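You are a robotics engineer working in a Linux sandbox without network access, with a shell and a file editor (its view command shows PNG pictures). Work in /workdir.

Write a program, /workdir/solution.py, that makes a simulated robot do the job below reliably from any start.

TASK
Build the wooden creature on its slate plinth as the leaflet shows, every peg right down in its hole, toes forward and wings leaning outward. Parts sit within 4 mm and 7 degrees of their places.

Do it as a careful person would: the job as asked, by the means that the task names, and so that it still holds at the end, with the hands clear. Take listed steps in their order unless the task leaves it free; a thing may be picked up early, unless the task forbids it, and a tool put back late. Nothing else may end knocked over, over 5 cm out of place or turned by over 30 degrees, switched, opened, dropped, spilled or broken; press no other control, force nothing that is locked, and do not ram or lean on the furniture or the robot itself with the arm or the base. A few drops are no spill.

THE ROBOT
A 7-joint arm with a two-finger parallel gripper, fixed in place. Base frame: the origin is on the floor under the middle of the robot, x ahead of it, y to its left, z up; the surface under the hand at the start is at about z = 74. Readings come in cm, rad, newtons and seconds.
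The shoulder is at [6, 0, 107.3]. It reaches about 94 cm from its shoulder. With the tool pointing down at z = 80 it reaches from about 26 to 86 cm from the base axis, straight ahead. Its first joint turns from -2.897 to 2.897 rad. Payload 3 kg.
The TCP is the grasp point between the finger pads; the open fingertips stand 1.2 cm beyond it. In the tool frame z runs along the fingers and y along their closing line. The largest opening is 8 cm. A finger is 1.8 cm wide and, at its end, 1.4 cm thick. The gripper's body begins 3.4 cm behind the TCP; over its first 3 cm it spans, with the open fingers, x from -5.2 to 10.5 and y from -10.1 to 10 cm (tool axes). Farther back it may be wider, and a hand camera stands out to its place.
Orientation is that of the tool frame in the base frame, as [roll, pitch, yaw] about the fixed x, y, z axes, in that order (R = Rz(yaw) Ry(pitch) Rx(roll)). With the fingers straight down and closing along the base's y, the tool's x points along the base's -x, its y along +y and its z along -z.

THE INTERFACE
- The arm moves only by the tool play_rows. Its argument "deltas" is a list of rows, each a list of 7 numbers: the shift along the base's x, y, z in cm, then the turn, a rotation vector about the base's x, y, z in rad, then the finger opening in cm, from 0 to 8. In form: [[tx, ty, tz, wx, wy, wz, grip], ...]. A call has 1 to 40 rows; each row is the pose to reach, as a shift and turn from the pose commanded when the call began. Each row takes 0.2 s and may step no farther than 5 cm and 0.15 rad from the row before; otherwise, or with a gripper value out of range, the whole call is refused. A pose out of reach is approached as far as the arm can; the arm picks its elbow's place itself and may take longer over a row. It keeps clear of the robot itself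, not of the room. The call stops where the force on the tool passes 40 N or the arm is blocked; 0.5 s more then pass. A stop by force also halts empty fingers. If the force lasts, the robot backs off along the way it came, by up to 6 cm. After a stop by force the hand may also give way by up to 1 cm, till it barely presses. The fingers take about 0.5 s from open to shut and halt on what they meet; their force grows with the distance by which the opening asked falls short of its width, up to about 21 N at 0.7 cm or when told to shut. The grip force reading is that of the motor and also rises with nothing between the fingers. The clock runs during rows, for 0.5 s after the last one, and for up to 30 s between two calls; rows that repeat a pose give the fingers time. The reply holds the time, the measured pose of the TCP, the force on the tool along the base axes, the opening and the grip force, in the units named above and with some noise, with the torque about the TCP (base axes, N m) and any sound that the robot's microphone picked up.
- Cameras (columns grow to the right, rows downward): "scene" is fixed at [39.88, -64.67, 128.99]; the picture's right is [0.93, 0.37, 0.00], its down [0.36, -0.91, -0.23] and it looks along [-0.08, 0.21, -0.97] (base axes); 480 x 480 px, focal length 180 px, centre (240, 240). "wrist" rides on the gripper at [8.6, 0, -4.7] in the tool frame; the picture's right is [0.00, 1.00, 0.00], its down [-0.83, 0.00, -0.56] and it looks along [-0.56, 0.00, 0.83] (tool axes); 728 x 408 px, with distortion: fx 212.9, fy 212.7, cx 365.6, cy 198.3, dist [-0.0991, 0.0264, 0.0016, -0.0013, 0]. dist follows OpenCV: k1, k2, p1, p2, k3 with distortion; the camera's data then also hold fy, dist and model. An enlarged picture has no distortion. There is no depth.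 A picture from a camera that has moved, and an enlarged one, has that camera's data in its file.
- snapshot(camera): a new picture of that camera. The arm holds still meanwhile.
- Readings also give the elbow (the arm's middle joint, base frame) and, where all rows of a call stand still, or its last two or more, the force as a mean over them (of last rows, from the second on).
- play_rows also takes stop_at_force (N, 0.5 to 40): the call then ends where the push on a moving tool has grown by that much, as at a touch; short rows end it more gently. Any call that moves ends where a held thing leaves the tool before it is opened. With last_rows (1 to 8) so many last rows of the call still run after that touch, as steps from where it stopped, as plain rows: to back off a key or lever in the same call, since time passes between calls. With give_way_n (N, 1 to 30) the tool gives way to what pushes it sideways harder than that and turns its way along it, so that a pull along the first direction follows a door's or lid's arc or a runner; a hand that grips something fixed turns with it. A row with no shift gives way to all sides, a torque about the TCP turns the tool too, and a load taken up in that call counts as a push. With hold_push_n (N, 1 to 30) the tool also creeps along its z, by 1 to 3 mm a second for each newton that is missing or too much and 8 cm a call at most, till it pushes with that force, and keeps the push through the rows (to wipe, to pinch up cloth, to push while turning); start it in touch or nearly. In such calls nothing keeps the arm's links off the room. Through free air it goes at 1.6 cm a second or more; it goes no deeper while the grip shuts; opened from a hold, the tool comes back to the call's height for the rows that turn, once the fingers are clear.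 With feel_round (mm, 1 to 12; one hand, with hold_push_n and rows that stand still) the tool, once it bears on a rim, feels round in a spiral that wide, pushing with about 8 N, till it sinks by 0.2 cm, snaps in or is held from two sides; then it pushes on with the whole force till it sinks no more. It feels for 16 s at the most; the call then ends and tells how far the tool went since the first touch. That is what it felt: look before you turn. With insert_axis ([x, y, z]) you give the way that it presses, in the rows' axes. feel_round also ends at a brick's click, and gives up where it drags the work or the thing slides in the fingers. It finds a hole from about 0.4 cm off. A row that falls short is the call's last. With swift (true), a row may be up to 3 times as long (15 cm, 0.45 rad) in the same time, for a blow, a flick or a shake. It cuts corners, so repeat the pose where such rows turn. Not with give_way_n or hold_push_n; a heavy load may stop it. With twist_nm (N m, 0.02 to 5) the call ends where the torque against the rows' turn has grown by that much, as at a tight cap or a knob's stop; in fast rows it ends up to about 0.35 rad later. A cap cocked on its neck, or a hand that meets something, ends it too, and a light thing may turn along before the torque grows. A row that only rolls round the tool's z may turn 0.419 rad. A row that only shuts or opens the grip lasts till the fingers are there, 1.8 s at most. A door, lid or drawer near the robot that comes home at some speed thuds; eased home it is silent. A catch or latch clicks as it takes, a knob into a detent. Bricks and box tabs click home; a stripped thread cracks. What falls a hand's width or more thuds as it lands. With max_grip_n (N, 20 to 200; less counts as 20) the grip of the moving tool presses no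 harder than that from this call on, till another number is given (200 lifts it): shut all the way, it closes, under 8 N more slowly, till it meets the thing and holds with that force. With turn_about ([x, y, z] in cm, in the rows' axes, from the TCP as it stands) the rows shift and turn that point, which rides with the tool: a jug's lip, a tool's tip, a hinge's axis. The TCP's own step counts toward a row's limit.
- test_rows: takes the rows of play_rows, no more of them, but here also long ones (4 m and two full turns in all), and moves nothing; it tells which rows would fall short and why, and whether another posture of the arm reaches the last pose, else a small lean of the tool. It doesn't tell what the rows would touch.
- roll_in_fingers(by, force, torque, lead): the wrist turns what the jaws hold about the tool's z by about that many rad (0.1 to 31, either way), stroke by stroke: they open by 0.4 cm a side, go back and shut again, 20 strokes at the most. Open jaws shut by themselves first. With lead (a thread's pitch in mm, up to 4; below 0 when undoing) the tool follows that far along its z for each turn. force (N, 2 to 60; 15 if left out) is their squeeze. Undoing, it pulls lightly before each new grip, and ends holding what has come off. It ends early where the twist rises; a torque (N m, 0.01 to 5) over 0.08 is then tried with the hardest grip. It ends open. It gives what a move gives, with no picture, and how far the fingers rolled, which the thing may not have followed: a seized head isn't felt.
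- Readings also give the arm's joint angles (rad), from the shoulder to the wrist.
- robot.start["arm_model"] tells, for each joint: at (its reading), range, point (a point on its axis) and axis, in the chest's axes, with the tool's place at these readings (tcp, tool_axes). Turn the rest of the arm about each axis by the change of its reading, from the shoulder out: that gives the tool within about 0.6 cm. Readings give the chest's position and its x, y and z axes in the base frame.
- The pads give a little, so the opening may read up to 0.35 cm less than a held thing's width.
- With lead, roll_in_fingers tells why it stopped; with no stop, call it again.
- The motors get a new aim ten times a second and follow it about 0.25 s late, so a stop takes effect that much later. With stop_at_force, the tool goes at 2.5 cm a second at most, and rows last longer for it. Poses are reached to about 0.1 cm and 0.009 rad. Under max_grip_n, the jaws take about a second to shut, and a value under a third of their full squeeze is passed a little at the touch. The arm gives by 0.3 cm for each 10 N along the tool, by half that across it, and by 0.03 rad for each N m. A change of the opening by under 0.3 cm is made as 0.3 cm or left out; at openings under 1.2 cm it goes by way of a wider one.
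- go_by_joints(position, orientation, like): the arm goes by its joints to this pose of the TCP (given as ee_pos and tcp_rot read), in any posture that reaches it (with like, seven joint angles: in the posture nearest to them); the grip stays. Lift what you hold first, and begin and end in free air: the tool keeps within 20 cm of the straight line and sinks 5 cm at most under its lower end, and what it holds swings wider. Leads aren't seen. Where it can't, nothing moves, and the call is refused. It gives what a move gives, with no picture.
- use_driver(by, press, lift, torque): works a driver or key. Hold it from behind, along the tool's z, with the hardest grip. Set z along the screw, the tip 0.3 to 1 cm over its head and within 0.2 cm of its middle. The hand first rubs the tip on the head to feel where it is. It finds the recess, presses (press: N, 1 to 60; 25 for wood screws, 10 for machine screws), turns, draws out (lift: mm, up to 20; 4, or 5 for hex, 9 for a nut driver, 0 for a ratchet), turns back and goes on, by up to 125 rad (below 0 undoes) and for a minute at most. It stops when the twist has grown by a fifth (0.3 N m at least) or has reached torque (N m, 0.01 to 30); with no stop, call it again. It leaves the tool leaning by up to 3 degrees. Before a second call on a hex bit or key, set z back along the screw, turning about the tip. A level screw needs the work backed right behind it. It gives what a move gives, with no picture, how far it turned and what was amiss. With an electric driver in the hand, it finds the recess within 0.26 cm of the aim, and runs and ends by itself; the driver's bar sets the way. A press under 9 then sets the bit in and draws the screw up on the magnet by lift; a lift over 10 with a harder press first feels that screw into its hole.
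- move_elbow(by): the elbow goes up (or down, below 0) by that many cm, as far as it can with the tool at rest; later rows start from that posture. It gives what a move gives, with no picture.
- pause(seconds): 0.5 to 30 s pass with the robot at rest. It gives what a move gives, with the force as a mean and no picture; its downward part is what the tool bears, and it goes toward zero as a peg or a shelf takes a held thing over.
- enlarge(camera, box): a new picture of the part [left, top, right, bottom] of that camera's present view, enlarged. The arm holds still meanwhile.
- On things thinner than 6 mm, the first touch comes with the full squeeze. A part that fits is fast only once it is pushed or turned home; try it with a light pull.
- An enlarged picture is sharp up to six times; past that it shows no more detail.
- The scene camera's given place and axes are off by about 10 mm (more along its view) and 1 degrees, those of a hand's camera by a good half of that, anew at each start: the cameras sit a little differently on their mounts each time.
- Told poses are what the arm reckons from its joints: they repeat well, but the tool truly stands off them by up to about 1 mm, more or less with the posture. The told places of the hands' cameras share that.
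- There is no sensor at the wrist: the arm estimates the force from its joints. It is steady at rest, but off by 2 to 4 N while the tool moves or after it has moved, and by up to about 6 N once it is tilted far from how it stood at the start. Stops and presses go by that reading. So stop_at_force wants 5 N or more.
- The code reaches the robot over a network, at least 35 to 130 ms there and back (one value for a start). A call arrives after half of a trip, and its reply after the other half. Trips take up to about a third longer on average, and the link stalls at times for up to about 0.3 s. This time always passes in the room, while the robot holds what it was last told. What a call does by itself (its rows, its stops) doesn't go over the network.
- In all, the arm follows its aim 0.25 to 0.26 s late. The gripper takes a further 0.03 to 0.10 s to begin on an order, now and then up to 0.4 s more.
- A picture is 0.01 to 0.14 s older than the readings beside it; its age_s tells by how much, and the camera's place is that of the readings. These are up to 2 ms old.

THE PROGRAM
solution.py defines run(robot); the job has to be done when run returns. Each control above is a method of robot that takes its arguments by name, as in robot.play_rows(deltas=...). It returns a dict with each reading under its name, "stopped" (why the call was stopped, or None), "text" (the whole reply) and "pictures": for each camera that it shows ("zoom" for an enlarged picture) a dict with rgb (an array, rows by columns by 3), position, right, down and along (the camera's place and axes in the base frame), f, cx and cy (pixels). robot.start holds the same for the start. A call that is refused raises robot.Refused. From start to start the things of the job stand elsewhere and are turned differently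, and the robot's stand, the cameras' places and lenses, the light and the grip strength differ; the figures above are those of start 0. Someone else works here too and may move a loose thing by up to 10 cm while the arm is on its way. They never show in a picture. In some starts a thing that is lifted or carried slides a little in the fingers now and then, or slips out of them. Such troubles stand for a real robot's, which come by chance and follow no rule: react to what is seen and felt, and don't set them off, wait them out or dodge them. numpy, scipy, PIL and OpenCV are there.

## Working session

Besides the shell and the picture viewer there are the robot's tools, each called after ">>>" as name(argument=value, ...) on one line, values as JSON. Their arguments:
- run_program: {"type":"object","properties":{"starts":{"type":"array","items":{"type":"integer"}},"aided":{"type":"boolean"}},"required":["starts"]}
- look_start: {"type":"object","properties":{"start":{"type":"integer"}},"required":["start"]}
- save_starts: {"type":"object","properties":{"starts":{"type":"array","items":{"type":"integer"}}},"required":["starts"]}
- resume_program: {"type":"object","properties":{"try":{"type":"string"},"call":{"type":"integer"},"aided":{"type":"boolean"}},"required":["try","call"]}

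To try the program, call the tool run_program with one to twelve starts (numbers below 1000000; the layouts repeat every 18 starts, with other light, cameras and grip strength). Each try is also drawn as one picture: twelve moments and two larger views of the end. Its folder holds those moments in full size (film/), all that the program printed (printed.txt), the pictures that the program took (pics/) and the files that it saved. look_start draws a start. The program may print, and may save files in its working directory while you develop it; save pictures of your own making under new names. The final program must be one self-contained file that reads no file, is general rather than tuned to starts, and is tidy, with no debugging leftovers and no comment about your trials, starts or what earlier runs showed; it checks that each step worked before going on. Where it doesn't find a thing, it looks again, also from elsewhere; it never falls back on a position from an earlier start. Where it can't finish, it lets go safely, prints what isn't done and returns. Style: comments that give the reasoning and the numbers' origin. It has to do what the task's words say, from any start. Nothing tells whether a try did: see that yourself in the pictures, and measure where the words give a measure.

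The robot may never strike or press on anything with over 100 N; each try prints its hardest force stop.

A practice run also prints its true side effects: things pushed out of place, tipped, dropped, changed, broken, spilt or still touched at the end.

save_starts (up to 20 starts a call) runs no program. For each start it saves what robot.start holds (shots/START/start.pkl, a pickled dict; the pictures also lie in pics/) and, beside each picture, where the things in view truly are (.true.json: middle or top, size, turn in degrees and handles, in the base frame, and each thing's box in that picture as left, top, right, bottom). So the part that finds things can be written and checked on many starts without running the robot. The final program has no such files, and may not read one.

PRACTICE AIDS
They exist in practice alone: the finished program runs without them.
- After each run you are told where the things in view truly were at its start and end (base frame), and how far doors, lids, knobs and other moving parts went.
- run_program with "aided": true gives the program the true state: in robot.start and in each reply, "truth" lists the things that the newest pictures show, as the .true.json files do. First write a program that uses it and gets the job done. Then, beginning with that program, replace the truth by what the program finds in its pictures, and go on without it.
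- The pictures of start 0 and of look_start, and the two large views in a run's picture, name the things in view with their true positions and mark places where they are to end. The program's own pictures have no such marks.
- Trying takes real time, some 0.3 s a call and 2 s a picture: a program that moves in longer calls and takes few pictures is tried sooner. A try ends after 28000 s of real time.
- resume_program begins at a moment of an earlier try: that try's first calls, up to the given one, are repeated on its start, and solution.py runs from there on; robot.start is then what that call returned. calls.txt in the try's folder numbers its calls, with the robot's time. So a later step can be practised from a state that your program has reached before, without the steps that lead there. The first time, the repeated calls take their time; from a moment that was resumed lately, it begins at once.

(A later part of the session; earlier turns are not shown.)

```bash
cd /workdir/dev/src && cat 60*.py 70*.py
```

```text
# ---------------------------------------------------------------------------- what is where

def usual(shape, T):
    """Where two poses look alike, these parts are more likely to be upright."""
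    return 0.85 if shape in (BODY, HEAD, TAIL, RED_CREST, ORANGE_CREST) and T[2, 2] < 0.8 else 1.0


class Workshop:
    """The robot's picture of the board and the parts, kept up to date by looking."""

    def __init__(self, robot):
        self.arm = Arm(robot)
        self.camera = Camera(self.arm)
        self.parts = []
        self.find_plinth()

    def set_board(self, board):
        self.board, self.holders = board, board_fittings(board)
        self.plinth = Thing(PLINTH, shifted(board, PLINTH_HEIGHT * EZ))
        self.furniture = Heights(board, [Thing(BOARD, board), Thing(SURROUNDINGS, board), *self.holders])

    def things(self, without=None):
        return [thing for thing in (self.plinth, *self.holders, *self.parts) if thing is not without]

    def heights(self, without=None):
        return self.furniture.plus([thing for thing in (self.plinth, *self.parts) if thing is not without])

    def floor(self, points):
        """The height of table, mat or plinth under these places."""
        x, y, _ = carry(inverse(self.board), points).T
        on_mat = (x > BOARD_X[0]) & (x < BOARD_X[1]) & (y > BOARD_Y[0]) & (y < BOARD_Y[1])
        on_plinth = np.all(np.abs(carry(inverse(self.plinth.T), points)[..., :2]) < (8.5, 4.8), axis=-1)
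        return np.where(on_plinth, MAT + PLINTH_HEIGHT, np.where(on_mat, MAT, TABLE))

    def unexplored(self):
        """Until the parts are found, the tallest one (the tail in its holder) may be anywhere."""
        return self.heights().plus([Thing(Shape("parts", "any").box((-50, 50), (-30, 40), (0, 10.5)).done(10.0), self.board)])

    def board_views(self):
        """Wide pictures, first the one at hand, then from high up all around."""
        yield View(self.arm.robot.start["pictures"]["scene"])
        for azimuth in (0, -0.7, 0.7, -1.4, 1.4):
            self.arm.move(shifted(self.arm.T, (115 - self.arm.T[2, 3]) * EZ), 4)
            self.arm.move(pose(Kinematics.SHOULDER + 48 * level(azimuth) + 8 * EZ, turn(azimuth * EZ) @ DOWN), 4)
            yield View(self.arm.robot.snapshot(camera="wrist")["pictures"]["wrist"])

    def find_plinth(self):
        """Finds the board, then calibrates the wrist camera on the plinth's edges and holes."""
        for wide in self.board_views():
            board, score = find_board(wide)
            if score < 0.7:
                continue
            self.set_board(board)
            target, heights = self.plinth.T[:3, 3], self.unexplored()
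            view = self.camera.look(target, slanting(radial(target), 0.2), 26, 13, heights)
            plinth, score = find_plinth(view, self.plinth.T, 6) if view else (None, 0)
            if score > 0.12:
                break
        else:
            raise Trouble("the plinth is not to be seen")
        mat = view.project(carry(plinth, np.stack(np.broadcast_arrays(
            np.arange(-18, 18.0)[:, None], np.arange(-14, -6.0), -PLINTH_HEIGHT), -1)))[0]
        self.camera.grey = np.median(view.sample(mat, view.raw)[view.shows(mat)], 0)
        view.balance(self.camera.grey)
        self.set_board(shifted(plinth, -PLINTH_HEIGHT * EZ))
        views, target = [], plinth[:3, 3]
        # Sideways steps show how the camera is turned, turns of the hand where it sits: (yaw, pitch, azimuth, tilt).
        for yaw, pitch, azimuth, tilt in ((0, 0, 1.2, 0.6), (0, 0, -1.2, 0.6), (0, -0.3, 0, 0.85), (1.5, 0, 1.5, 0.3),
                                          (1.5, 0.5, 0, 0.3), (-1.5, 0.4, -1.5, 0), (-1.5, -0.25, -1.5, 0.7), (0, 0, 0, 0.4)):
            if view:
                near, score = find_plinth(view, plinth, 2)
                near, agree = fit(PLINTH, near, [view], spread=(1, 1, 1, 0.02, 0.02, 0.1))
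                if agree > 0.4:
                    views.append((view, inverse(view.T) @ near))
                    self.camera.mount, plinth = calibrate([(v, v.T @ T, ()) for v, T in views], plinth, self.camera.mount, 0.1)
            R = turn((radial(target) + yaw) * EZ) @ turn(pitch * EY) @ DOWN
            view = self.camera.look(target, slanting(radial(target) + azimuth, tilt), 17, 9, heights, [R])
        if len(views) < 4:
            raise Trouble("the camera could not be calibrated")
        self.set_board(shifted(plinth, -PLINTH_HEIGHT * EZ))

    def wide_views(self, targets, azimuth=0.0):
        """A picture of 15 cm to all sides of each target."""
        heights, views = self.unexplored(), []
        for target in targets:
            tilt = 0.45 if azimuth else 0.35 if np.linalg.norm(target[:2]) > 65 else 0.1
            turns = [turn((heading(self.board) - np.pi / 2) * EZ) @ turn(pitch * EY) @ DOWN for pitch in (0.25, 0)]
            sight = slanting(radial(target) + azimuth, tilt)
            views.append(self.camera.look(target, sight, 28, 15, heights, turns) or self.camera.look(target, sight, 28, 15, heights))
        return [view for view in views if view]

    def survey_views(self, azimuth=0.0):
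        """Overlapping pictures of the board and of the table around it."""
        return self.wide_views(carry(self.board, [(x, y, 0) for x, y in (
            (-30, 8), (-30, -15), (0, -15), (30, -15), (30, 8), (15, 24), (-15, 24))]), azimuth)

    def close_views(self, target, field, count=3):
        """Pictures of a place from well apart, out of those that the arm can get."""
        heights, views = self.heights(), []
        sights = [(1.45, 0.55), (0, 0.75), (-1.45, 0.55), (0.7, 0.7), (-0.7, 0.7), (0, 0.2), (2.6, 0.4), (-2.6, 0.4)]
        if (target - self.arm.T[:3, 3]) @ level(radial(target) + np.pi / 2) < 0:
            sights[0], sights[2] = sights[2], sights[0]
        for azimuth, tilt in sights:
            if len(views) < count:
                views += filter(None, [self.camera.look(target, slanting(radial(target) + azimuth, tilt),
                                                        max(14, 1.7 * field + 3), field, heights)])
        return views

    def spots(self, view, colour, known):
        """Where the view shows paint of this colour that the known things do not account for."""
        cm = view.f / (view.T[2, 3] - MAT)
        mask = view.mask(colour) * ~view.covered([*known, *view.blockers], int(0.4 * cm))
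        mask = cv2.GaussianBlur(mask, (0, 0), 0.45 * cm)
        rows, columns = np.nonzero((mask > 0.4) & (mask >= cv2.dilate(mask, np.ones((int(2.5 * cm) | 1,) * 2))))
        places = view.on_level(np.c_[columns, rows], MAT + 1)
        # The leaflet, the shirt and the books carry pictures of the creature.
        free = (self.furniture.top(places) < MAT + 2.2) & (np.linalg.norm(places - view.T[:3, 3], axis=1) < 48)
        return thinned(places[free], 1.5)

    def recognise(self, shapes, spot, views, others, hints=()):
        """For each of the shapes, its best fit near the spot, as (score, Thing); the best first.

        hints are things that may well be there.
        """
        def merit(view):
            pixel, depth = view.project(spot)
            return view.shows(pixel, 2 * view.f / depth) * view.f / depth * unit(view.T[:3, 3] - spot)[2] ** 2

        views = sorted((view for view in views if view.shows(view.project(spot)[0])), key=merit, reverse=True)[:3]
        if not views:
            return []
        guesses = sorted(((score * usual(shape, T), Thing(shape, T)) for shape in shapes
                          for score, T in silhouette_guesses(views[0], shape, spot, self.floor(spot))), key=lambda g: -g[0])
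        hints = [*hints, *(Thing(shape, holder.T, holder) for holder in self.holders for shape in shapes if shape in
                           holder.takes and np.linalg.norm(carry(holder.T, shape.middle)[:2] - spot[:2]) < 6)]
        best = {}
        for k, (promise, guess) in enumerate([(1, hint) for hint in hints] + guesses[:24]):
            so_far = max([0, *(score for score, _ in best.values())])
            if promise < 0.3 or so_far > 0.65 and (k > len(hints) + 6 or promise < guesses[0][0] - 0.2):
                break
            score, thing = self.refit(guess, views, others, (0.7, 0.4, 0.25, 0.15))
            if score > best.get(guess.shape, (0,))[0]:
                best[guess.shape] = score, thing
        return sorted(best.values(), key=lambda b: -b[0])

    def refit(self, guess, views, others, reaches):
        """Fits a loose part; gives the score and the part anew."""
        if guess.into:
            T, agree = fit(guess.shape, guess.T, views, others, reaches, (0.2, 0.2, 0.07, 0.02, 0.02, 0.04), frame=guess.T)
        else:
            T, agree = fit(guess.shape, guess.T, views, others, reaches, (1, 1, 0.7, 0.2, 0.2, 0.3), floor=self.floor)
        sunk = 0 if guess.into else (self.floor(carry(T, guess.shape.corners)) - carry(T, guess.shape.corners)[:, 2]).max()
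        score = agree * paint_share(guess.shape, T, views, others) * usual(guess.shape, T) / (1 + (sunk / 1.0) ** 2)
        return score, Thing(guess.shape, T, guess.into)

    def lacking(self, parts):
        lacking = list(KIT)
        for thing in parts:
            lacking.remove(thing.shape)
        return lacking

    def take_stock(self, views):
        """Adds the parts that are not yet known and show in the views."""
        for colour in ("teal", "purple", "red", "orange", "yellow", "cream"):
            shapes = [shape for shape in dict.fromkeys(self.lacking(self.parts)) if shape.colour == colour]
            found, sure, tried = [], [], []
            for view in views if shapes else ():
                for spot in self.spots(view, colour, self.parts):
                    pixel = np.round(view.project(spot)[0]).astype(int)
                    if view.covered(sure, 3)[pixel[1], pixel[0]] or any(np.linalg.norm(spot - t) < 1.5 for t in tried):
                        continue
                    tried.append(spot)
                    fits = self.recognise(shapes, spot, views, self.things() + sure)
                    found += fits
                    sure += [thing for score, thing in fits[:1] if score > 0.65]
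            for score, thing in sorted(found, key=lambda f: -f[0]):
                if (score > 0.35 and thing.shape in self.lacking(self.parts)
                        and not any(overlap(thing, other) for other in self.parts)):
                    thing.score = score  # DEV
                    self.parts.append(thing)
            self.dev_found = getattr(self, "dev_found", []) + found  # DEV

    def update(self, views):
        """Forgets the loose parts that the views don't find in their places, and adds those that they do show."""
        for thing in [thing for thing in self.parts if not thing.seat]:
            showing = [view for view in views if view.shows(view.project(carry(thing.T, thing.shape.corners))[0]).all()]
            if showing and self.refit(thing, showing, self.things(without=thing), (0.2, 0.15))[0] < 0.45:
                log("  forgets", thing.shape.name, thing.middle.round(1))  # DEV
                self.parts.remove(thing)
        self.take_stock(views)

    def search(self, near=None):
        """Looks for parts that are lacking: around a place, then all over, then all over from the sides."""
        if near is not None:
            spot = np.r_[near[:2], MAT]
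            self.update([view for azimuth in (1.4, -1.4) for view in self.wide_views([spot], azimuth)])
        for azimuth in (0, 1.3, -1.3):
            if self.lacking(self.parts):
                self.update(self.survey_views(azimuth))
        log("searched, lacking", [s.name for s in self.lacking(self.parts)])  # DEV




# ---------------------------------------------------------------------------- how a part gets to its seat

class Router:
    """Plans the moves of parts for the workshop as it stands."""

    def __init__(self, shop):
        self.shop, self.kinematics = shop, shop.arm.kinematics

    def holders(self, thing, heights):
        """The part in each free holder of its kind, either way round."""
        shape, taken = thing.shape, [other.into for other in self.shop.parts if other is not thing]
        turns = {HORN: 1, RUFF: 1, FRONT_LEG: 4}.get(shape, 2)
        others = Heights(self.shop.board, [other for other in self.shop.parts if other is not thing])
        places = [(holder, holder.T @ pose(R=turn(2 * np.pi * k / turns * EZ))) for holder in self.shop.holders
                  if shape in holder.takes and holder not in taken for k in range(turns)]
        return [Station(shape, T, heights, self.kinematics, holder) for holder, T in places
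                if others.room([T], shape.skin(0.4))[0] >= 0.5]

    def free_spot(self, thing, heights):
        """A place on the bare table, in easy reach, with as much room around it as may be."""
        x, y = np.meshgrid(np.arange(-36, 37.0, 2), np.arange(-18, 30.0, 2))
        spots = carry(self.shop.board, np.c_[x.ravel(), y.ravel(), 0 * x.ravel()])
        floor, room = self.shop.floor(spots), np.zeros(len(spots))
        for radius in np.arange(1, 15.0):
            rim = spots[:, None] + circle(radius, 0, n=24)
            rise = heights.top(rim, 3) - floor[:, None]
            # Under the part the top has to be level; farther out, things may be as high as the hand's underside.
            free = np.abs(rise) < 0.2 if radius < thing.shape.radius + 1.5 else rise < 0.35 * radius - 1
            room += free.all(1) & (room == radius - 1)
        away = np.abs(np.linalg.norm(spots[:, :2] - Kinematics.SHOULDER[:2], axis=1) - 50)
        best = np.argmax(room - 0.02 * away ** 2 - 0.02 * np.linalg.norm(spots - thing.middle, axis=1)
                         - 99 * ((room < thing.shape.radius + 1) | (floor > MAT)))
        return np.r_[spots[best, :2], floor[best]]

    def table(self, thing, heights):
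        """The part laid on a free spot, in each of its steady poses and turned eight ways."""
        shape, spot, stations = thing.shape, self.free_spot(thing, heights), []
        for down in shape.rests[:shape.steady]:
            for yaw in np.arange(8) * np.pi / 4:
                R = turn((radial(spot) + yaw) * EZ) @ turn_onto(down, -EZ)
                T = pose(spot - R @ shape.middle, R)
                T[2, 3] += spot[2] - carry(T, shape.corners)[:, 2].min()
                stations.append(Station(shape, T, heights, self.kinematics))
        return stations

    def plan(self, thing, goal, bearer, heights, now=None):
        """The cost of the part's way to the goal, its first grasp, and the stations that this move is from and to.

        With now, the heights as they are, the part is taken early, to wait at a stop until things stand as in heights.
        """
        shape = thing.shape
        here = Station(shape, thing.T, now or heights, self.kinematics)
        there = Station(shape, goal, heights, self.kinematics, bearer)
        stops, route = [], best_route(shape, here, there, [], not now)
        # A move costs 3 at the very least, so stops are worth working out only if the way so far is dear.
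        for worth_trying, more in ((7, self.holders), (10, self.table)):
            if route[0] > worth_trying and np.isfinite(here.costs.min() + there.costs.min()):
                stops += more(thing, heights)
                route = best_route(shape, here, there, stops, not now)
        return (*route[:2], here, route[2])

    def gets_harder(self, thing, now, later):
        """Whether the part is going to lose a good share of its easy grasps."""
        before, after = (np.exp(-Station(thing.shape, thing.T, heights, self.kinematics).costs).sum() for heights in (now, later))
        return after < 0.6 * before

    def first_of(self, seats, loose):
        """Of the open seats of a step, as (shape, goal, bearer), the number of the one to fill first, and its part."""
        parts = [thing for thing in loose if any(thing.shape is shape for shape, _, _ in seats)]
        if len(parts) == len(seats) == 1:
            return 0, parts[0]
        heights, starts = self.shop.heights(), {}
        for thing in parts:
            around = self.shop.heights(without=thing)
            here = Station(thing.shape, thing.T, around, self.kinematics)
            starts[thing] = here, self.holders(thing, around) if abs(thing.T[2, 2]) < 0.9 and thing.shape is not HORN else []

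        def costs(seat, before):
            shape, goal, bearer = seat
            there = Station(shape, goal, heights.plus([Thing(*other[:2]) for other in before]), self.kinematics, bearer)
            ease = min(there.costs.min(), 20)       # what is left to tell seats apart if the table has to be used
            return {thing: min(best_route(shape, here, there, stops)[0], 12 + 3 * ease + min(here.costs.min(), 5))
                    for thing, (here, stops) in starts.items() if thing.shape is shape}

        options = []
        for k, seat in enumerate(seats):
            second = costs(seats[1 - k], [seat]) if len(seats) == 2 else {}
            options += [(cost + min([c for other, c in second.items() if other is not thing], default=0), k, thing)
                        for thing, cost in costs(seat, []).items()]
        return min(options, key=lambda option: option[0])[1:]
```

```bash
cd /workdir/dev/src && cat 80*.py 90*.py; cat ../recorder.py ../build.sh ../lib.py
```

```text
# ---------------------------------------------------------------------------- taking and setting parts

def offset(T, goal):
    """How far a pose is from a goal, in the goal's axes: shift and turn."""
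    D = inverse(goal) @ T
    return D[:3, 3], turn_vector(D[:3, :3])


def show(T, goal): return np.round(offset(T, goal)[0], 2).tolist(), np.round(offset(T, goal)[1], 3).tolist()  # DEV


class Hand:
    """One move of a part: taking it, measuring how it lies in the fingers, and setting it in or down."""

    def __init__(self, shop, thing):
        self.shop, self.arm, self.camera, self.thing = shop, shop.arm, shop.camera, thing
        self.shape, self.heights = thing.shape, shop.heights(without=thing)

    def widest(self, tool, width):
        """The widest useful opening for which there is room beside the part."""
        way = [tool @ pose((0, 0, -back)) for back in (0, 1, 2, 4)]
        return next((opening for opening in (width + 1.6, width + 1.1)
                     if opening <= 8 and self.heights.gripper_room(way, opening).min() >= 0.25), width + 2 * GAP)

    def backed_off(self, tool, opening):
        """The pose along the fingers from which the hand is free to go straight up."""
        way = [tool @ pose((0, 0, -back)) for back in np.arange(1, 12.0)]
        clear = np.cumprod(self.heights.gripper_room(way, opening) > 0) > 0
        room = np.minimum(self.shop.heights().gripper_room(way, opening), 0.5) * clear
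        return way[2 + room[2:].argmax()]

    def take(self, grasp, tool, views):
        thing, arm, grasps = self.thing, self.arm, grasps_of(self.shape)
        width, on_part = grasps.widths[grasp], inverse(thing.T) @ tool
        opening = self.widest(tool, width)
        arm.set_grip(opening)
        arm.travel(self.backed_off(tool, opening), self.shop.heights(), [tool])
        view, others = self.camera.shoot(thing.middle, self.shape.radius + 1), self.shop.things(without=thing)
        # Someone may have moved the part while the arm was on its way.
        _, agree = fit(self.shape, thing.T, [view], others, (0.2, 0.1), (0.1, 0.1, 0.05, 0.02, 0.02, 0.03))
        log("  before grasp", round(agree, 2), show(_, thing.T))  # DEV
        if agree < 0.4:
            raise Trouble(f"the {self.shape.name} is no longer where it was")
        thing.T = self.shop.refit(thing, [*views, view], others, (0.1,))[1].T
        tool = thing.T @ on_part
        if not (arm.move(tool @ pose((0, 0, -2)), 0.5, stop_at_force=7) and arm.move(tool, 0.3, stop_at_force=7)):
            raise Trouble(f"the fingers met something on their way to the {self.shape.name}")
        arm.settle(tool)
        log("  at grasp", show(arm.T, tool), arm.force)  # DEV
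        held = inverse(arm.T) @ thing.T
        arm.set_grip(0)
        log("  shut", arm.opening, round(width, 2), arm.force)  # DEV
        if not -0.45 < arm.opening - width < 0.3:
            raise Trouble(f"the fingers did not close on the {self.shape.name} as they should")
        # The pads centre the part and square it up; along them it stays where it was.
        squared = inverse(on_part)
        squared[[0, 2], 3] += (held @ on_part)[[0, 2], 3]
        arm.load, self.width = Thing(self.shape, squared), arm.opening
        up, rise = (thing.T[:3, 2], self.shape.peg_length + 0.8) if thing.into else (EZ, 1.5)
        thing.into = None
        if not arm.move(shifted(arm.T, rise * up), 0.3, stop_at_force=20):
            raise Trouble(f"the {self.shape.name} did not come up freely")
        self.measure(self.camera.shoot(carry(arm.T @ arm.load.T, self.shape.middle), self.shape.radius + 0.5))

    def measure(self, view):
        """Finds how the part lies in the fingers. It can shift along the pads and turn about the closing line."""
        arm = self.arm
        if arm.opening < self.width - 0.4:
            raise Trouble(f"the {self.shape.name} slipped out of the fingers")
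        others, prior = self.shop.things(without=self.thing), arm.T @ arm.load.T
        T, agree = fit(self.shape, prior, [view], others, (0.25, 0.15, 0.1), (0.1, 0.04, 0.1, 0.015, 0.025, 0.015), frame=arm.T)
        log("  in hand", round(agree, 2), show(T @ inverse(prior) @ arm.T, arm.T))  # DEV
        if agree < 0.65:
            starts = [(0, 0, 0), (0, 0, 0.2), (0, 0, -0.2), (0.6, 0, 0), (-0.6, 0, 0), (0, 0.6, 0), (0, -0.6, 0)]
            slid = [fit(self.shape, arm.T @ pose((x, 0, z), turn(a * EY)) @ arm.load.T, [view], others,
                        (0.6, 0.3, 0.15, 0.1), (0.4, 0.06, 0.4, 0.03, 0.2, 0.03), prior, arm.T) for x, z, a in starts]
            best = max(slid, key=lambda s: s[1])
            log("  slid?", round(best[1], 2), show(best[0] @ inverse(prior) @ arm.T, arm.T))  # DEV
            if best[1] > agree + 0.1:
                T, agree = best
        if agree < 0.3:
            raise Trouble(f"the {self.shape.name} is not in the fingers as it should be")
        arm.load.T, self.thing.T = inverse(arm.T) @ T, T

    def tool_for(self, T):
        return T @ inverse(self.arm.load.T)

    def aim(self, goal, bearer):
        """Sees the part and the hole in one picture, so that the camera's errors fall out; gives the goal anew."""
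        view = self.camera.shoot(carry(goal, (0, 0, 2)), max(self.shape.radius + 1, 5))
        self.measure(view)
        others = [thing for thing in self.shop.things() if thing is not bearer]
        T, agree = fit(bearer.shape, bearer.T, [view], others, (0.25, 0.15, 0.1), (0.1, 0.1, 0.07, 0.005, 0.005, 0.01), frame=goal)
        log("  bearer", round(agree, 2), show(T @ inverse(bearer.T) @ goal, goal))  # DEV
        if agree < 0.3:
            raise Trouble(f"the {bearer.shape.name} is not where it was")
        return T @ inverse(bearer.T) @ goal

    def set_in(self, station, grasp):
        arm, depth = self.arm, self.shape.peg_length
        goal = station.tools[grasp] @ inverse(grasps_of(self.shape).poses[grasp])
        up = goal[:3, 2]
        arm.travel(self.tool_for(shifted(goal, (depth + 0.8) * up)), self.heights, [self.tool_for(goal)])
        for spiral in (3, 5, 9):
            goal = self.aim(goal, station.into)
            tip = carry(arm.load.T, (0, 0, -depth))
            arm.move(self.tool_for(shifted(goal, (depth + 0.3) * up)), 0.3)
            arm.settle(self.tool_for(shifted(goal, (depth + 0.3) * up)), tip)
            log("  over hole", show(arm.T @ arm.load.T, goal), arm.force)  # DEV
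            # It takes some 6 N for a peg's chamfer to lead the arm aside.
            arm.move(shifted(arm.T, -(offset(arm.T @ arm.load.T, goal)[0][2] + 0.05) * up), 0.1, stop_at_force=10)
            log("  down", show(arm.T @ arm.load.T, goal), arm.force, (arm.stopped or "")[:30])  # DEV
            if offset(arm.T @ arm.load.T, goal)[0][2] > 0.15:
                arm.play([arm.T] * 2, hold_push_n=8, feel_round=spiral, insert_axis=(-up).tolist())
                log("  felt", show(arm.T @ arm.load.T, goal), arm.force, (arm.stopped or "")[:300])  # DEV
            self.measure(self.camera.shoot(carry(goal, self.shape.middle), self.shape.radius + 1))
            log("  seen", show(self.thing.T, goal))  # DEV
            if offset(self.thing.T, goal)[0][2] < 0.4 * depth:
                self.thing.into = station.into
                return self.let_go()
            arm.move(shifted(arm.T, 0.6 * up), 0.3)
            arm.move(self.tool_for(shifted(goal, (depth + 0.8) * up)), 0.3)
        raise Trouble(f"the {self.shape.name} does not go into its hole")

    def set_down(self, station, grasp):
        arm, goal = self.arm, station.tools[grasp] @ inverse(grasps_of(self.shape).poses[grasp])
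        arm.travel(self.tool_for(shifted(goal, 1.5 * EZ)), self.heights, [self.tool_for(goal)])
        self.measure(self.camera.shoot(carry(goal, self.shape.middle), self.shape.radius + 1))
        arm.move(self.tool_for(shifted(goal, 0.03 * EZ)), 0.15, stop_at_force=5)
        log("  laid", show(arm.T @ arm.load.T, goal), arm.force, arm.stopped)  # DEV
        self.thing.T = goal
        self.let_go()

    def put_away(self, spot):
        """Lowers the part onto a free spot just as it is held."""
        arm = self.arm
        R = turn((radial(spot) - radial(arm.T[:3, 3])) * EZ) @ turn_onto(arm.T[:3, 2], -EZ) @ arm.T[:3, :3]
        drop = max(1.4, -carry(pose(R=R) @ arm.load.T, self.shape.corners)[:, 2].min())
        arm.travel(pose(spot + (drop + 3) * EZ, R), self.heights)
        arm.move(pose(spot + drop * EZ, R), 0.2, stop_at_force=5)
        self.thing.T = arm.T @ arm.load.T
        self.let_go()

    def let_go(self):
        arm = self.arm
        opening = self.widest(arm.T, self.width + 0.15)
        arm.load = None
        arm.set_grip(opening)
        log("  opened", arm.opening, arm.force)  # DEV
        arm.move(self.backed_off(arm.T, opening), 0.4, stop_at_force=10)


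# ---------------------------------------------------------------------------- the job

def log(*a): print(f"[{len(REC.log) if 'REC' in globals() else 0}]", *a, file=LOG, flush=True)  # DEV
LOG = open("log.txt", "w") if "OFFLINE" not in globals() else sys.stdout  # DEV


class Builder:
    def __init__(self, shop):
        self.shop, self.arm, self.router = shop, shop.arm, Router(shop)
        self.hand, self.checked = None, set()

    def open_seats(self):
        """What is left to do, step by step."""
        filled = [thing.seat for thing in self.shop.parts]
        return [left for left in ([seat for seat in step if seat not in filled] for step in STEPS) if left]

    def goal(self, seat):
        """The seat's part, its pose there, and what bears it."""
        shape, bearer, place = seat
        bearer = next(thing for thing in self.shop.things() if thing.shape is bearer and (thing.seat or bearer is PLINTH))
        return shape, bearer.T @ pose(place), bearer

    def inspect(self, thing):
        """Looks at a loose part closely; gives the views."""
        shop = self.shop
        views, others = shop.close_views(thing.middle, thing.shape.radius + 1.5), shop.things(without=thing)
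        wings = [LEFT_WING, RIGHT_WING]
        shapes = [shape for shape in wings if shape in shop.lacking([t for t in shop.parts if t.seat])] if thing.shape in wings else [thing.shape]
        fits = shop.recognise(shapes, thing.middle, views, others, [thing])
        log("inspect", thing.shape.name, len(views), [(t.shape.name, round(float(s), 2)) for s, t in fits])  # DEV
        if not fits or fits[0][0] < 0.5:
            shop.parts.remove(thing)
            raise Trouble(f"the {thing.shape.name} is not where it was")
        seen = shop.refit(fits[0][1], views, others, (0.15, 0.1))[1]
        log("  moved by", show(seen.T, thing.T), seen.middle.round(2))  # DEV
        if seen.shape is not thing.shape:       # from afar the wings may be taken for one another
            shop.parts = [other for other in shop.parts if other.shape is not seen.shape]
        thing.shape, thing.T, thing.into = seen.shape, seen.T, seen.into
        return views

    def check_seat(self, thing, seat):
        """Measures how a part sits, with the hand away; it counts as built in if it is right down."""
        shop, goal = self.shop, self.goal(seat)[1]
        if thing.shape is HORN:
            goal = pose(goal[:3, 3], turn_onto(thing.T[:3, 2], goal[:3, 2]) @ thing.T[:3, :3])
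        views = shop.close_views(carry(goal, thing.shape.middle), max(thing.shape.radius + 1, 4))
        thing.T, agree = max((fit(thing.shape, start, views, shop.things(without=thing), (0.4, 0.25, 0.15, 0.1),
                                  (0.3, 0.3, 0.6, 0.1, 0.1, 0.1), frame=start) for start in (goal, thing.T)), key=lambda f: f[1])
        log("SEAT", thing.shape.name, len(views), round(agree, 2), show(thing.T, goal))  # DEV
        shift, lean = offset(thing.T, goal)
        thing.seat = seat if agree > 0.4 and shift[2] < 0.2 and np.linalg.norm(lean[:2]) < 0.1 else None

    def move(self, thing, views, cost, grasp, here, there):
        shape = thing.shape
        g = grasps_of(shape); log("MOVE", shape.name, f"{cost:.1f} p{g.pinches[grasp]} g{g.costs[grasp]:.1f} lev{g.levers[grasp]:.1f} tilt", [round(np.degrees(np.arccos(-s.tools[grasp][2, 2]))) for s in (here, there)], f"c{here.costs[grasp]:.1f}/{there.costs[grasp]:.1f} ->", there.into.shape.name if there.into else "table")  # DEV
        if not np.isfinite(cost):
            raise Trouble(f"there is no way to take the {shape.name} to its seat")
        self.hand = Hand(self.shop, thing)
        self.hand.take(grasp, here.tools[grasp], views)
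        (self.hand.set_in if there.into else self.hand.set_down)(there, grasp)
        self.hand = None

    def install(self, thing, seat):
        """Takes the part to its seat, in as many moves as it needs."""
        for _ in range(4):
            views = self.inspect(thing)
            shape, goal, bearer = self.goal(seat)
            if thing.shape is not shape:
                return
            self.move(thing, views, *self.router.plan(thing, goal, bearer, self.shop.heights(without=thing)))
            if thing.into is bearer:
                return self.check_seat(thing, seat)

    def make_way(self, thing):
        """Moves a part to a holder or a free spot now, if the creature would later keep the arm from it."""
        shop, creature = self.shop, {PLINTH: self.shop.plinth}
        earlier = list(itertools.takewhile(lambda step: all(seat[0] is not thing.shape for seat in step), STEPS))
        standing = []
        for shape, bearer, place in itertools.chain(*earlier):
            creature[shape] = Thing(shape, creature[bearer].T @ pose(place))
            standing.append(creature[shape])
        _, bearer, place = next(seat for seat in STEPS[len(earlier)] if seat[0] is thing.shape)
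        goal, now = creature[bearer].T @ pose(place), shop.heights(without=thing)
        later = now.plus(standing)
        if self.router.gets_harder(thing, now, later):
            waiting, early = (self.router.plan(thing, goal, creature[bearer], later, heights)[0] for heights in (None, now))
            log("make way?", thing.shape.name, round(waiting, 1), round(early, 1))  # DEV
            if early < waiting - 0.5:
                shape, views = thing.shape, self.inspect(thing)
                if thing.shape is shape:
                    self.move(thing, views, *self.router.plan(thing, goal, creature[bearer], later, now))

    def free_hand(self):
        """Puts down what the fingers still hold and withdraws them."""
        arm, hand, self.hand = self.arm, self.hand, None
        if hand is None:
            return
        if arm.load and arm.opening > hand.width - 0.4:
            arm.move(shifted(arm.T, 2 * EZ), 0.3, stop_at_force=20)
            hand.put_away(self.router.free_spot(hand.thing, hand.heights))
            return
        if arm.load:
            hand.thing.T, arm.load = shifted(pose(arm.T[:3, 3]), (MAT - arm.T[2, 3]) * EZ), None
        if arm.grip == 0:
            arm.set_grip(arm.opening + 1)
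        arm.move(arm.T @ pose((0, 0, -3)), 0.4, stop_at_force=15)

    def next_job(self):
        """The next part to handle and its seat; no seat if it is only to be checked for lying in the way."""
        shop, seats = self.shop, self.open_seats()[0]
        if any(shape in shop.lacking(shop.parts) for shape, _, _ in seats):
            shop.search()
        loose = [thing for thing in shop.parts if not thing.seat]
        for thing in loose:
            if thing not in self.checked and all(thing.shape is not seat[0] for seat in seats):
                return thing, None
        due = [thing for thing in loose if any(thing.shape is seat[0] for seat in seats)]
        if not due:
            raise Trouble(f"the {seats[0][0].name} is not to be found")
        k, thing = self.router.first_of([self.goal(seat) for seat in seats], due)
        return thing, seats[k]

    def build(self):
        setbacks = 0
        while self.open_seats() and setbacks < 20:
            thing = None
            snapshot(self)  # DEV
            try:
                thing, seat = self.next_job()
                if seat:
                    self.install(thing, seat)
                    setbacks += not thing.seat
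                else:
                    self.checked.add(thing)
                    self.make_way(thing)
            except Trouble as trouble:
                log("TROUBLE", trouble)  # DEV
                TROUBLES.append(str(trouble))  # DEV
                if len(TROUBLES) > 5: return  # DEV
                setbacks += 1
                self.free_hand()
                self.shop.search(thing.middle if thing else None)


def snapshot(b): "REC" in globals() and REC.snapshot(b)  # DEV
TROUBLES = []  # DEV
def run(robot):
    builder = Builder(Workshop(robot))
    builder.build()
    print("left", [seat[0].name for step in builder.open_seats() for seat in step], TROUBLES)  # DEV


# DEV ONLY
import pickle, time, traceback, base64, zlib
_run = run
STATE = None
_SEATS = [s for st in STEPS for s in st]
def dump_state(b):
    w = b.shop; T = w.things()
    return dict(board=w.board, plinth=w.plinth.T, mount=w.camera.mount, grey=w.camera.grey, told=w.camera.told, grip=float(w.arm.grip),
                parts=[(p.shape.name, p.T, T.index(p.into) if p.into in T else None, _SEATS.index(p.seat) if p.seat else None, p in b.checked) for p in w.parts])
def load_state(robot, d):
    w = Workshop.__new__(Workshop); w.arm = Arm(robot); w.camera = Camera(w.arm); w.set_board(d['board']); w.plinth.T = d['plinth']
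    w.camera.mount, w.camera.grey, w.camera.told, w.arm.grip = d['mount'], d['grey'], d['told'], d['grip']; S = {s.name: s for s in KIT}
    w.parts = [Thing(S[p[0]], p[1]) for p in d['parts']]; T = w.things(); b = Builder(w)
    for t, p in zip(w.parts, d['parts']):
        t.into, t.seat = None if p[2] is None else T[p[2]], None if p[3] is None else _SEATS[p[3]]
        if p[4]: b.checked.add(t)
    return b
class _Rec:
    def __init__(s, r):
        s._r, s.start, s.Refused, s.states = r, r.start, r.Refused, {}
        if STATE:
            s.start = dict(STATE['start'], **STATE['last']); s.start['pictures'] = {k: dict(p, rgb=np.zeros((408, 728, 3), 'u1')) for k, p in STATE['start']['pictures'].items()}
        s.log = [('start', {}, _Rec.pack(s.start))] + [('skip', {}, '')] * (STATE['call'] if STATE else 0)
    def snapshot(s, b): s.states[len(s.log) - 1] = dump_state(b)
    @staticmethod
    def pack(rep):
        rep = dict(rep); rep['pictures'] = {k: dict(p, rgb=cv2.imencode('.png', p['rgb'], [16, 1])[1]) for k, p in (rep.get('pictures') or {}).items()}; return rep
    def __getattr__(s, n):
        def f(**kw):
            try: rep = getattr(s._r, n)(**kw)
            except s.Refused as e: s.log.append((n, kw, str(e))); log('    REFUSED', n, str(e)[:150]); raise
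            s.log.append((n, kw, s.pack(rep)))
            for line in rep['text'].split('\n'):
                if 'leant' in line or 'sound' in line or 'heard' in line: log('    !!', line[:150])
            return rep
        return f
def run(robot):
    r = _Rec(robot); globals()['REC'] = r; t0 = time.time(); c0 = time.process_time()
    try:
        if STATE:
            b = load_state(r, STATE['state']); globals().get('resumed', Builder.build)(b); print('left', [s[0].name for st in b.open_seats() for s in st], TROUBLES)
        else: _run(r)
    except Exception: traceback.print_exc(file=sys.stdout, limit=-4); traceback.print_exc(file=LOG)
    finally:
        pickle.dump(r.log, open('rec.pkl', 'wb')); pickle.dump(r.states, open('states.pkl', 'wb')); print('wall', round(time.time() - t0), 'cpu', round(time.process_time() - c0))
#!/bin/bash
# build.sh [final|extra.py]
cd /workdir
if [ "$1" = final ]; then cat dev/src/*.py | grep -v '# DEV$' | cat -s | python -c "
import sys,re; s=sys.stdin.read(); s=re.sub(r'\n+(?=(class |def |# -----|@))(?<!\n\n\n)',lambda m:'\n\n\n' if len(m.group(0))>1 else m.group(0),s); s=re.sub(r'(# -{20,} .*)\n+',r'\1\n\n',s); sys.stdout.write(s)" > solution.py
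else cat dev/src/*.py dev/recorder.py > solution.py; [ -n "$1" ] && cat "$1" >> solution.py; fi
python -c "import ast;ast.parse(open('solution.py').read())" && wc -l solution.py
import sys,glob,pickle
sys.path.insert(0,'/workdir/dev')
def src(*pre):
    g={"OFFLINE":1}
    for f in sorted(glob.glob('/workdir/dev/src/*.py')):
        if not pre or f.split('/')[-1][:2] in pre: exec(compile(open(f).read(),f,'exec'),g)
    return {k:v for k,v in g.items() if not k.startswith('__')}
import numpy as np, cv2
np.set_printoptions(suppress=True,linewidth=200,precision=3)
from rect import tile
def pics(run):
    L=pickle.load(open(f'/workdir/runs/{run}/log.pkl','rb')); P=[]
    for r in L:
        p=list(r['pictures'].values())[0]; p['tag']=r.get('tag'); p['q']=r.get('q'); P.append(p)
    return P
def overlay(G,view,items,reach=.1,sc=1.5,crop=True,pad=25):
    im=np.clip(cv2.resize(view.rgb,None,fx=sc,fy=sc)*1.3,0,255).astype('u1')[...,::-1].copy(); U=[]
    for shape,T in items:
        k,at,found,n,w=G['match_edges'](view,shape,T,reach); u=view.project(G['carry'](T,at))[0]; U.append(u)
        for a,b,ww in zip(u,found,w):
            ok=ww>.3 and np.linalg.norm(a-b)*view.project(T[:3,3])[1]/view.f<.06
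            cv2.circle(im,tuple(((a+.5)*sc*16-8).astype(int)),20,(0,255,0) if ok else (0,0,255),-1,cv2.LINE_AA,4)
    U=np.vstack(U)
    if crop and len(U):
        a=np.maximum((U.min(0)*sc-pad).astype(int),0); b=(U.max(0)*sc+pad).astype(int); im=im[a[1]:b[1],a[0]:b[0]]
    return im
def sheet(ims,h=300,W=1700,out='/workdir/dev/t.png'):
    rows=[[]];w=0
    for i in ims:
        s=min(h/i.shape[0],2*h/i.shape[1]); i=cv2.resize(i,None,fx=s,fy=s,interpolation=cv2.INTER_AREA); c=np.zeros((h+1,i.shape[1]+2,3),'u1'); c[:i.shape[0],:i.shape[1]]=i[:h+1]
        if w+c.shape[1]>W: rows.append([]); w=0
        rows[-1].append(c); w+=c.shape[1]
    cv2.imwrite(out,tile([np.hstack(r) for r in rows],1))
class Refused(Exception): pass
class Done(BaseException): pass
def unpack(rep):
    rep=dict(rep); rep['pictures']={k:dict(p,rgb=cv2.imdecode(p['rgb'],1)) for k,p in rep['pictures'].items()}; return rep
def rundir(n): a,b=str(n).split(':'); return glob.glob(f'/workdir/runs/{int(a):03d}_start{b}')[0]
class Replay:
    Refused=Refused
    def __init__(s,n,stop=None):
        s.log=pickle.load(open(rundir(n)+'/rec.pkl','rb')); s.start=unpack(s.log[0][2]); s.k=0; s.stop=stop
    def __getattr__(s,n):
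        def f(**kw):
            s.k+=1
            if s.k>=len(s.log) or (s.stop and s.k>s.stop): raise Done()
            m,kw0,rep=s.log[s.k]
            if m!=n: print('DIVERGED at',s.k,n,m); raise Done()
            if isinstance(rep,str): raise Refused(rep)
            return unpack(rep)
        return f
class Mock:
    """perfect kinematics, pictures are the start's"""
    Refused=Refused
    def __init__(s,n,G):
        s.start=pickle.load(open(f'/workdir/shots/{n}/start.pkl','rb')); s.G=G; s.k=G['Kinematics'](s.start); s.r=dict(s.start); s.calls=0
        s.T=G['pose'](s.r['ee_pos'],G['Rotation'].from_euler('xyz',s.r['tcp_rot']).as_matrix()); s.q=np.array([s.r['joint angles']])
    def rep(s):
        s.calls+=1; return dict(s.r,ee_pos=s.T[:3,3].tolist(),tcp_rot=s.G['Rotation'].from_matrix(s.T[:3,:3]).as_euler('xyz').tolist(),**{'joint angles':s.q[0].tolist()})
    def go(s,deltas):
        G=s.G; q=s.q; ok=True
        for d in deltas:
            T=G['pose'](s.T[:3,3]+d[:3],G['turn'](d[3:6])@s.T[:3,:3]); q,st=s.k.solve(T[None],q,10); ok&=bool(st[0])
        return T,q,ok
    def play_rows(s,deltas,**kw):
        assert 0<len(deltas)<=40
        P=[np.eye(4)]+[s.G['pose'](d[:3],s.G['turn'](d[3:6])) for d in deltas]
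        for a,b in zip(P,P[1:]): d,w=s.G['apart'](a,b); assert d<=5 and w<=.15,(d,w)
        s.T,s.q,ok=s.go(deltas); s.r['opening']=deltas[-1][6]; return s.rep()
    def test_rows(s,deltas): s.calls+=1; return dict(text='ok' if s.go(deltas)[2] else 'would fall short')
    def go_by_joints(s,position,orientation,like):
        G=s.G; s.T=G['pose'](position,G['Rotation'].from_euler('xyz',orientation).as_matrix()); s.q=np.array([like]); print('by joints'); return s.rep()
    def move_elbow(s,by): s.q=s.k.solve(s.T[None],s.q,20,True)[0]; return s.rep()
    def enlarge(s,camera,box): s.calls+=1; return dict(pictures=dict(zoom=s.start['pictures']['wrist']))

def truth(n):
    L=pickle.load(open('/workdir/dev/layouts.pkl','rb'))[int(str(n).split(':')[-1])%18]; return list(L.values())
def draw(G,view,things,sc=1,col=(255,255,255),im=None):
    if im is None: im=np.clip(cv2.resize(view.rgb,None,fx=sc,fy=sc)*1.3,0,255).astype('u1')[...,::-1].copy()
    for t in things:
        k,at,_=G['visible_edges'](view,t.shape,t.T); u=view.project(G['carry'](t.T,at))[0]
        for a in u: cv2.circle(im,tuple(((a+.5)*sc*16-8).astype(int)),9,col,-1,cv2.LINE_AA,4)
    return im
def report(G,shop,n):
    T=truth(n)
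    for p in shop.parts:
        d,t=min(((np.linalg.norm(p.middle-t['centre']),t) for t in T),key=lambda x:x[0]); tilt=np.degrees(np.arccos(p.T[2,2]))
        bad=d>.35 or p.shape.name not in t['name'] or abs(tilt-t['tilt'])>5
        if bad or getattr(p,'score',1)<.6: print('  ',p.shape.name,p.middle.round(1),'score',round(getattr(p,'score',0),2),'|',t['name'],round(d,2),'tilt',round(tilt),t['tilt'],'BAD' if bad else '')
    print(n,'lacking',[s.name for s in shop.lacking(shop.parts)])
def mockshop(G,k):
    d=pickle.load(open(f'/workdir/dev/lay_{k}.pkl','rb')); W=G['Workshop']; w=W.__new__(W); w.arm=G['Arm'](Mock(k,G)); w.camera=G['Camera'](w.arm); w.set_board(d['board'])
    S={s.name:s for s in G['KIT']}; w.parts=[G['Thing'](S[n],T,None if h is None else w.holders[h]) for n,T,h in d['parts']]; return w
```

```bash
cd /workdir/dev && cat lg.sh calls.py resume.py mk.py rt2.py why.py; head -c 2500 truths.txt; ls ../runs/015_start3 | head -20; ls ../runs/015_start3/film
```

```text
#!/bin/bash
# short log of a run: lg.sh RUN [START]
for d in /workdir/runs/$(printf %03d $1)_start${2:-*}; do echo "== $d"; python - $d/log.txt <<'P'
import sys,re,ast
seat=[]
for l in open(sys.argv[1]):
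    l=l.rstrip(); m=re.search(r'SEAT (.*?) (\d) ([\d.]+) (\(.*\))',l)
    if m:
        s,w=ast.literal_eval(m[4])
        if float(m[3])<.65 or max(map(abs,s))>.15 or max(map(abs,w[:2]))>.05 or m[2]!='3': print(l[:140])
        else: seat.append(m[1])
    elif re.search(r'TROUBLE|slid\?|felt|!!|REFUSED|forgets|Error|File|lacking \[.+\]',l): print(l[:170])
    elif re.search(r'inspect .* \d \[',l):
        v=[float(x) for x in re.findall(r', ([\d.]+)\)',l)]
        if not v or v[0]<.65 or len(v)>1 and v[0]-v[1]<.1 or ' 3 [' not in l: print(l[:140])
    elif re.search(r'(before grasp|bearer|in hand) 0\.[0-5]',l): print(l[:140])
print('ok:',len(seat),'moves',sum('MOVE' in l for l in open(sys.argv[1])),'joints',sum('by joints' in l for l in open(sys.argv[1])))
P
done
# calls.py RUN:START from to
from lib import *
from scipy.spatial.transform import Rotation as Ro
L=pickle.load(open(rundir(sys.argv[1])+'/rec.pkl','rb')); last=None
for k,(n,kw,r) in enumerate(L):
    if isinstance(r,str): print(k,n,'REFUSED',r); continue
    if int(sys.argv[2])<=k<=int(sys.argv[3]):
        if n=='play_rows':
            d=np.array(kw['deltas'][-1]); got=np.r_[np.array(r['ee_pos'])-last['ee_pos'],(Ro.from_euler('xyz',r['tcp_rot'])*Ro.from_euler('xyz',last['tcp_rot']).inv()).as_rotvec()]
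            print(k,len(kw['deltas']),{a:b for a,b in kw.items() if a!='deltas'} or '',d[:3].round(2),d[3:6],'err',(got-d[:6])[:3].round(2),(got-d[:6])[3:],'F',r['wrist_force'],'op',r['opening'],(r['stopped'] or '')[:30])
            if len(sys.argv)>4: print(r['text'].split('chest axes')[-1][60:])
        else: print(k,n)
    if r.get('ee_pos') is not None: last=r
# resume.py RUN:START CALL [extra.py]: builds a solution.py that goes on from the last snapshot at or before CALL
from lib import *
import base64,zlib,os
d=rundir(sys.argv[1]); L=pickle.load(open(d+'/rec.pkl','rb')); S=pickle.load(open(d+'/states.pkl','rb')); call=max(k for k in S if k<=int(sys.argv[2]))
last=next(r for n,kw,r in L[call::-1] if not isinstance(r,str) and r.get('ee_pos') is not None and n!='test_rows')
start=dict(L[0][2]); start['pictures']={k:dict(p,rgb=None) for k,p in start['pictures'].items()}
st=dict(call=call,state=S[call],start=start,last={k:last[k] for k in ('ee_pos','tcp_rot','joint angles','wrist_force','opening','stopped')})
open('/tmp/extra.py','w').write(f"\nSTATE = pickle.loads(zlib.decompress(base64.b64decode({base64.b64encode(zlib.compress(pickle.dumps(st)))!r})))\n"+(open(sys.argv[3]).read() if len(sys.argv)>3 else ''))
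os.system('/workdir/dev/build.sh /tmp/extra.py'); print('resume at call',call,'of',d)
# mk.py RUN : store the first recognised layout of each start of that run; compare with the truth
from lib import *
G=src('10','20'); globals().update(G); S={s.name:s for s in KIT}
for d in sorted(glob.glob(f'/workdir/runs/{int(sys.argv[1]):03d}_start*')):
    n=int(d.split('start')[-1]); st=pickle.load(open(d+'/states.pkl','rb')); ks=[k for k in sorted(st) if st[k]['parts']]
    if not ks: print(n,'nothing'); continue
    s=st[ks[0]]; pickle.dump(dict(board=s['board'],parts=[(p[0],p[1],None if p[2] is None else p[2]-1) for p in s['parts']]),open(f'lay_{n%18}.pkl','wb')); out=[]
    for name,T,*_ in s['parts']:
        m=carry(T,S[name].middle); dd,t=min(((np.linalg.norm(m-t['centre']),t) for t in truth(n)),key=lambda x:x[0]); tilt=np.degrees(np.arccos(np.clip(T[2,2],-1,1)))
        if dd>.35 and dd<3 or dd<3 and (name not in t['name'] or abs(tilt-t['tilt'])>6): out.append((name,t['name'],round(float(dd),2),round(tilt),t['tilt']))
    print(n,len(s['parts']),out)
from lib import *
import time
G=src(); globals().update(G)
for k in sys.argv[1:]:
    w=mockshop(G,int(k)); B=Builder(w); R=B.router
    def fake(thing,views,cost,g,here,there):
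        gr=grasps_of(thing.shape); print(k,'  staged',thing.shape.name,round(cost,1),'to',there.into.shape.name if there.into else 'table'); thing.T,thing.into=there.tools[g]@inverse(gr.poses[g]),there.into
    B.move=fake; B.inspect=lambda t:None; t=time.time()
    for p in list(w.parts):
        if p.shape is not FRONT_LEG: B.make_way(p)
    print('staging took',round(time.time()-t))
    while B.open_seats():
        seats=B.open_seats()[0]; t=time.time()
        loose=[p for p in w.parts if not p.seat and any(p.shape is s[0] for s in seats)]
        if not loose: print(k,'missing',seats[0][0].name); w.parts.append(Thing(*B.goal(seats[0])[:2])); w.parts[-1].seat=seats[0]; continue
        i,thing=R.first_of([B.goal(s) for s in seats],loose); shape,goal,bearer=B.goal(seats[i]); out=[]; worst=0
        for move in range(4):
            cost,g,here,there=R.plan(thing,goal,bearer,w.heights(thing)); worst=max(worst,cost)
            if not np.isfinite(cost): out.append(f'NONE here {np.isfinite(here.costs).sum()} there {np.isfinite(there.costs).sum()}'); break
            gr=grasps_of(shape); tilt=lambda s:round(np.degrees(np.arccos(-s.tools[g][2,2])))
            out.append(f"{cost:.1f} p{gr.pinches[g]} g{gr.costs[g]:.1f} l{gr.levers[g]:.1f} t{tilt(here)}/{tilt(there)} c{here.costs[g]:.1f}/{there.costs[g]:.1f} {there.into.shape.name if there.into else 'table'}")
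            thing.T,thing.into=there.tools[g]@inverse(gr.poses[g]),there.into
            if there.into is bearer: break
        thing.T,thing.seat,thing.into=goal,seats[i],None
        if worst>4.5: print(k,shape.name,i,' | '.join(out),f'{time.time()-t:.0f}s',flush=True)
from lib import *
G=src(); globals().update(G)
w=mockshop(G,int(sys.argv[1])); R=Router(w)
for t in w.parts:
    if t.shape.name==sys.argv[2]:
        H=w.heights(t); s=Station(t.shape,t.T,H,R.kinematics); g=grasps_of(t.shape); print(t.middle,t.T[:3,2],'feasible',np.isfinite(s.costs).sum(),'pinches',np.bincount(g.pinches[np.isfinite(s.costs)]))
        tools=t.T@g.poses; ok=(tools[:,2,2]<0)&(abs(tools[:,2,1])<.55); print(' oriented',np.bincount(g.pinches[ok]))
        for p in np.unique(g.pinches[ok]):
            k=ok&(g.pinches==p); o=g.widths[k][0]+2*GAP; f=H.room(tools[k],np.vstack([carry(F,FINGER.skin(.4)) for F in finger_poses(o)])); r=H.gripper_room(tools[k],o); print('  p',p,'fingers',(f>0).sum(),'hand',(r>0).sum())
        print(' near',[(o.shape.name,round(float(np.linalg.norm(carry(o.T,o.shape.skin(.4))[:,None]-carry(t.T,t.shape.skin(.4)),axis=2).min()),1)) for o in w.things(t) if np.linalg.norm(o.middle-t.middle)<11])
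===== 0 16 [42.8, -40.0, 75.9] -135.0
big hind leg     [44.8, -51.7, 78.0] [4.5, 1.4, 6.9] -11.0 0 [74.6, 81.5] rel    6.9    9.7 yaw   124 
big hind leg     [53.5, -51.5, 78.0] [4.5, 1.4, 6.9] -81.0 0 [74.6, 81.5] rel    0.6   15.7 yaw    54 
cream horn       [41.0, -25.5, 74.7] [1.4, 1.4, 4.9] -20.0 90 [73.7, 75.7] rel   -9.0  -11.5 yaw   115 
cream horn       [64.1, -33.2, 75.3] [1.4, 1.4, 4.9] -168.0 90 [74.6, 76.0] rel  -19.9   10.3 yaw   -33 
creature body    [26.5, -52.7, 77.1] [14.1, 5.6, 5.0] -135.0 0 [74.6, 79.6] rel   20.5   -2.5 yaw     0 
creature head    [35.6, -12.4, 75.7] [6.8, 3.8, 3.4] -110.0 0 [74.0, 77.4] rel  -14.4  -24.6 yaw    25 
creature neck    [73.5, -20.5, 75.8] [4.0, 2.5, 7.0] 63.0 90 [74.6, 77.1] rel  -35.5    7.9 yaw  -162 
left wing        [28.5, -69.9, 74.9] [6.8, 2.8, 9.7] 63.0 77 [72.4, 77.3] rel   31.3   11.0 yaw  -162 
orange crest     [18.0, -61.2, 76.6] [1.6, 0.7, 4.0] -135.0 0 [74.6, 78.6] rel   32.5   -2.5 yaw     0 
plumed tail      [43.2, -62.8, 79.7] [7.4, 1.2, 10.1] -135.0 1 [74.6, 84.8] rel   15.8   16.4 yaw     0 
red crest        [24.7, -67.2, 77.1] [2.2, 0.7, 5.0] -135.0 0 [74.6, 79.6] rel   32.0    6.4 yaw     0 
right wing       [82.0, -24.4, 75.1] [6.8, 2.8, 9.7] 143.0 112 [71.9, 78.2] rel  -38.7   16.7 yaw   -82 
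slate plinth     [42.8, -40.0, 75.9] [17.0, 9.6, 2.6] -135.0 0 [74.6, 77.2] rel   -0.0    0.0 yaw     0 
slim front leg   [61.7, -46.9, 75.3] [3.0, 1.4, 6.9] 62.0 90 [74.6, 76.0] rel   -8.5   18.2 yaw  -163 
slim front leg   [72.5, -28.6, 75.3] [3.0, 1.4, 6.9] -36.0 90 [74.6, 76.0] rel  -29.1   12.9 yaw    99 
yellow ruff      [59.0, -20.2, 75.9] [4.9, 4.9, 0.8] -135.0 0 [75.5, 76.3] rel  -25.5   -2.5 yaw     0 
===== 1 14 None None
big hind leg     [65.8, 18.2, 78.0] [4.5, 1.4, 6.9] 94.0 0 [74.6, 81.5]  
big hind leg     [79.8, -5.1, 78.0] [4.5, 1.4, 6.9] -34.0 0 [74.6, 81.5]  
cream horn       [45.2, 26.7, 74.7] [1.4, 1.4, 4.9] 67.0 90 [74.0, 75.4]  
creature body    [56.0, -8.6, 77.1] [14.1, 5.6, 5.0] -90.0 0 [74.6, 79.6]  
creature head    [55.5, 50.8, 76.1] [6.8, 3.8, 3.4] -138.0 14 [73.6, 78.7]  
creature neck    [68.6, 37.1, 75.8] [4.0, 2.5, 7.0] 179.0 90 [74.6, 77.1]  
left wing        [70.1, -16.0, 74.9] [6.8, 2.8, 9.7] 0.0 77 [72.4, 77.3]  
orange crest     [56.0, -20.6, 76.6] [1.6, 0.7, 4.0] -90.0 0 [74.6, 78.6]  
plumed tail      [75.0, -3.8, 79.7] [7.4, 1.2, 10.1] -90.0 1 [74.6, 84.8]  
red crest        [65.0, -20.1, 77.1] [2.2, 0.7, 5.0] -90.0 0 [74.6, 79.6]  
right wing       [71.calls.txt
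film
film.png
log.txt
pics
printed.txt
rec.pkl
solution.py
states.pkl
00_0s.png
01_39s.png
02_83s.png
03_135s.png
04_194s.png
05_281s.png
06_350s.png
07_480s.png
08_658s.png
09_861s.png
10_955s.png
11_1109s.png
```

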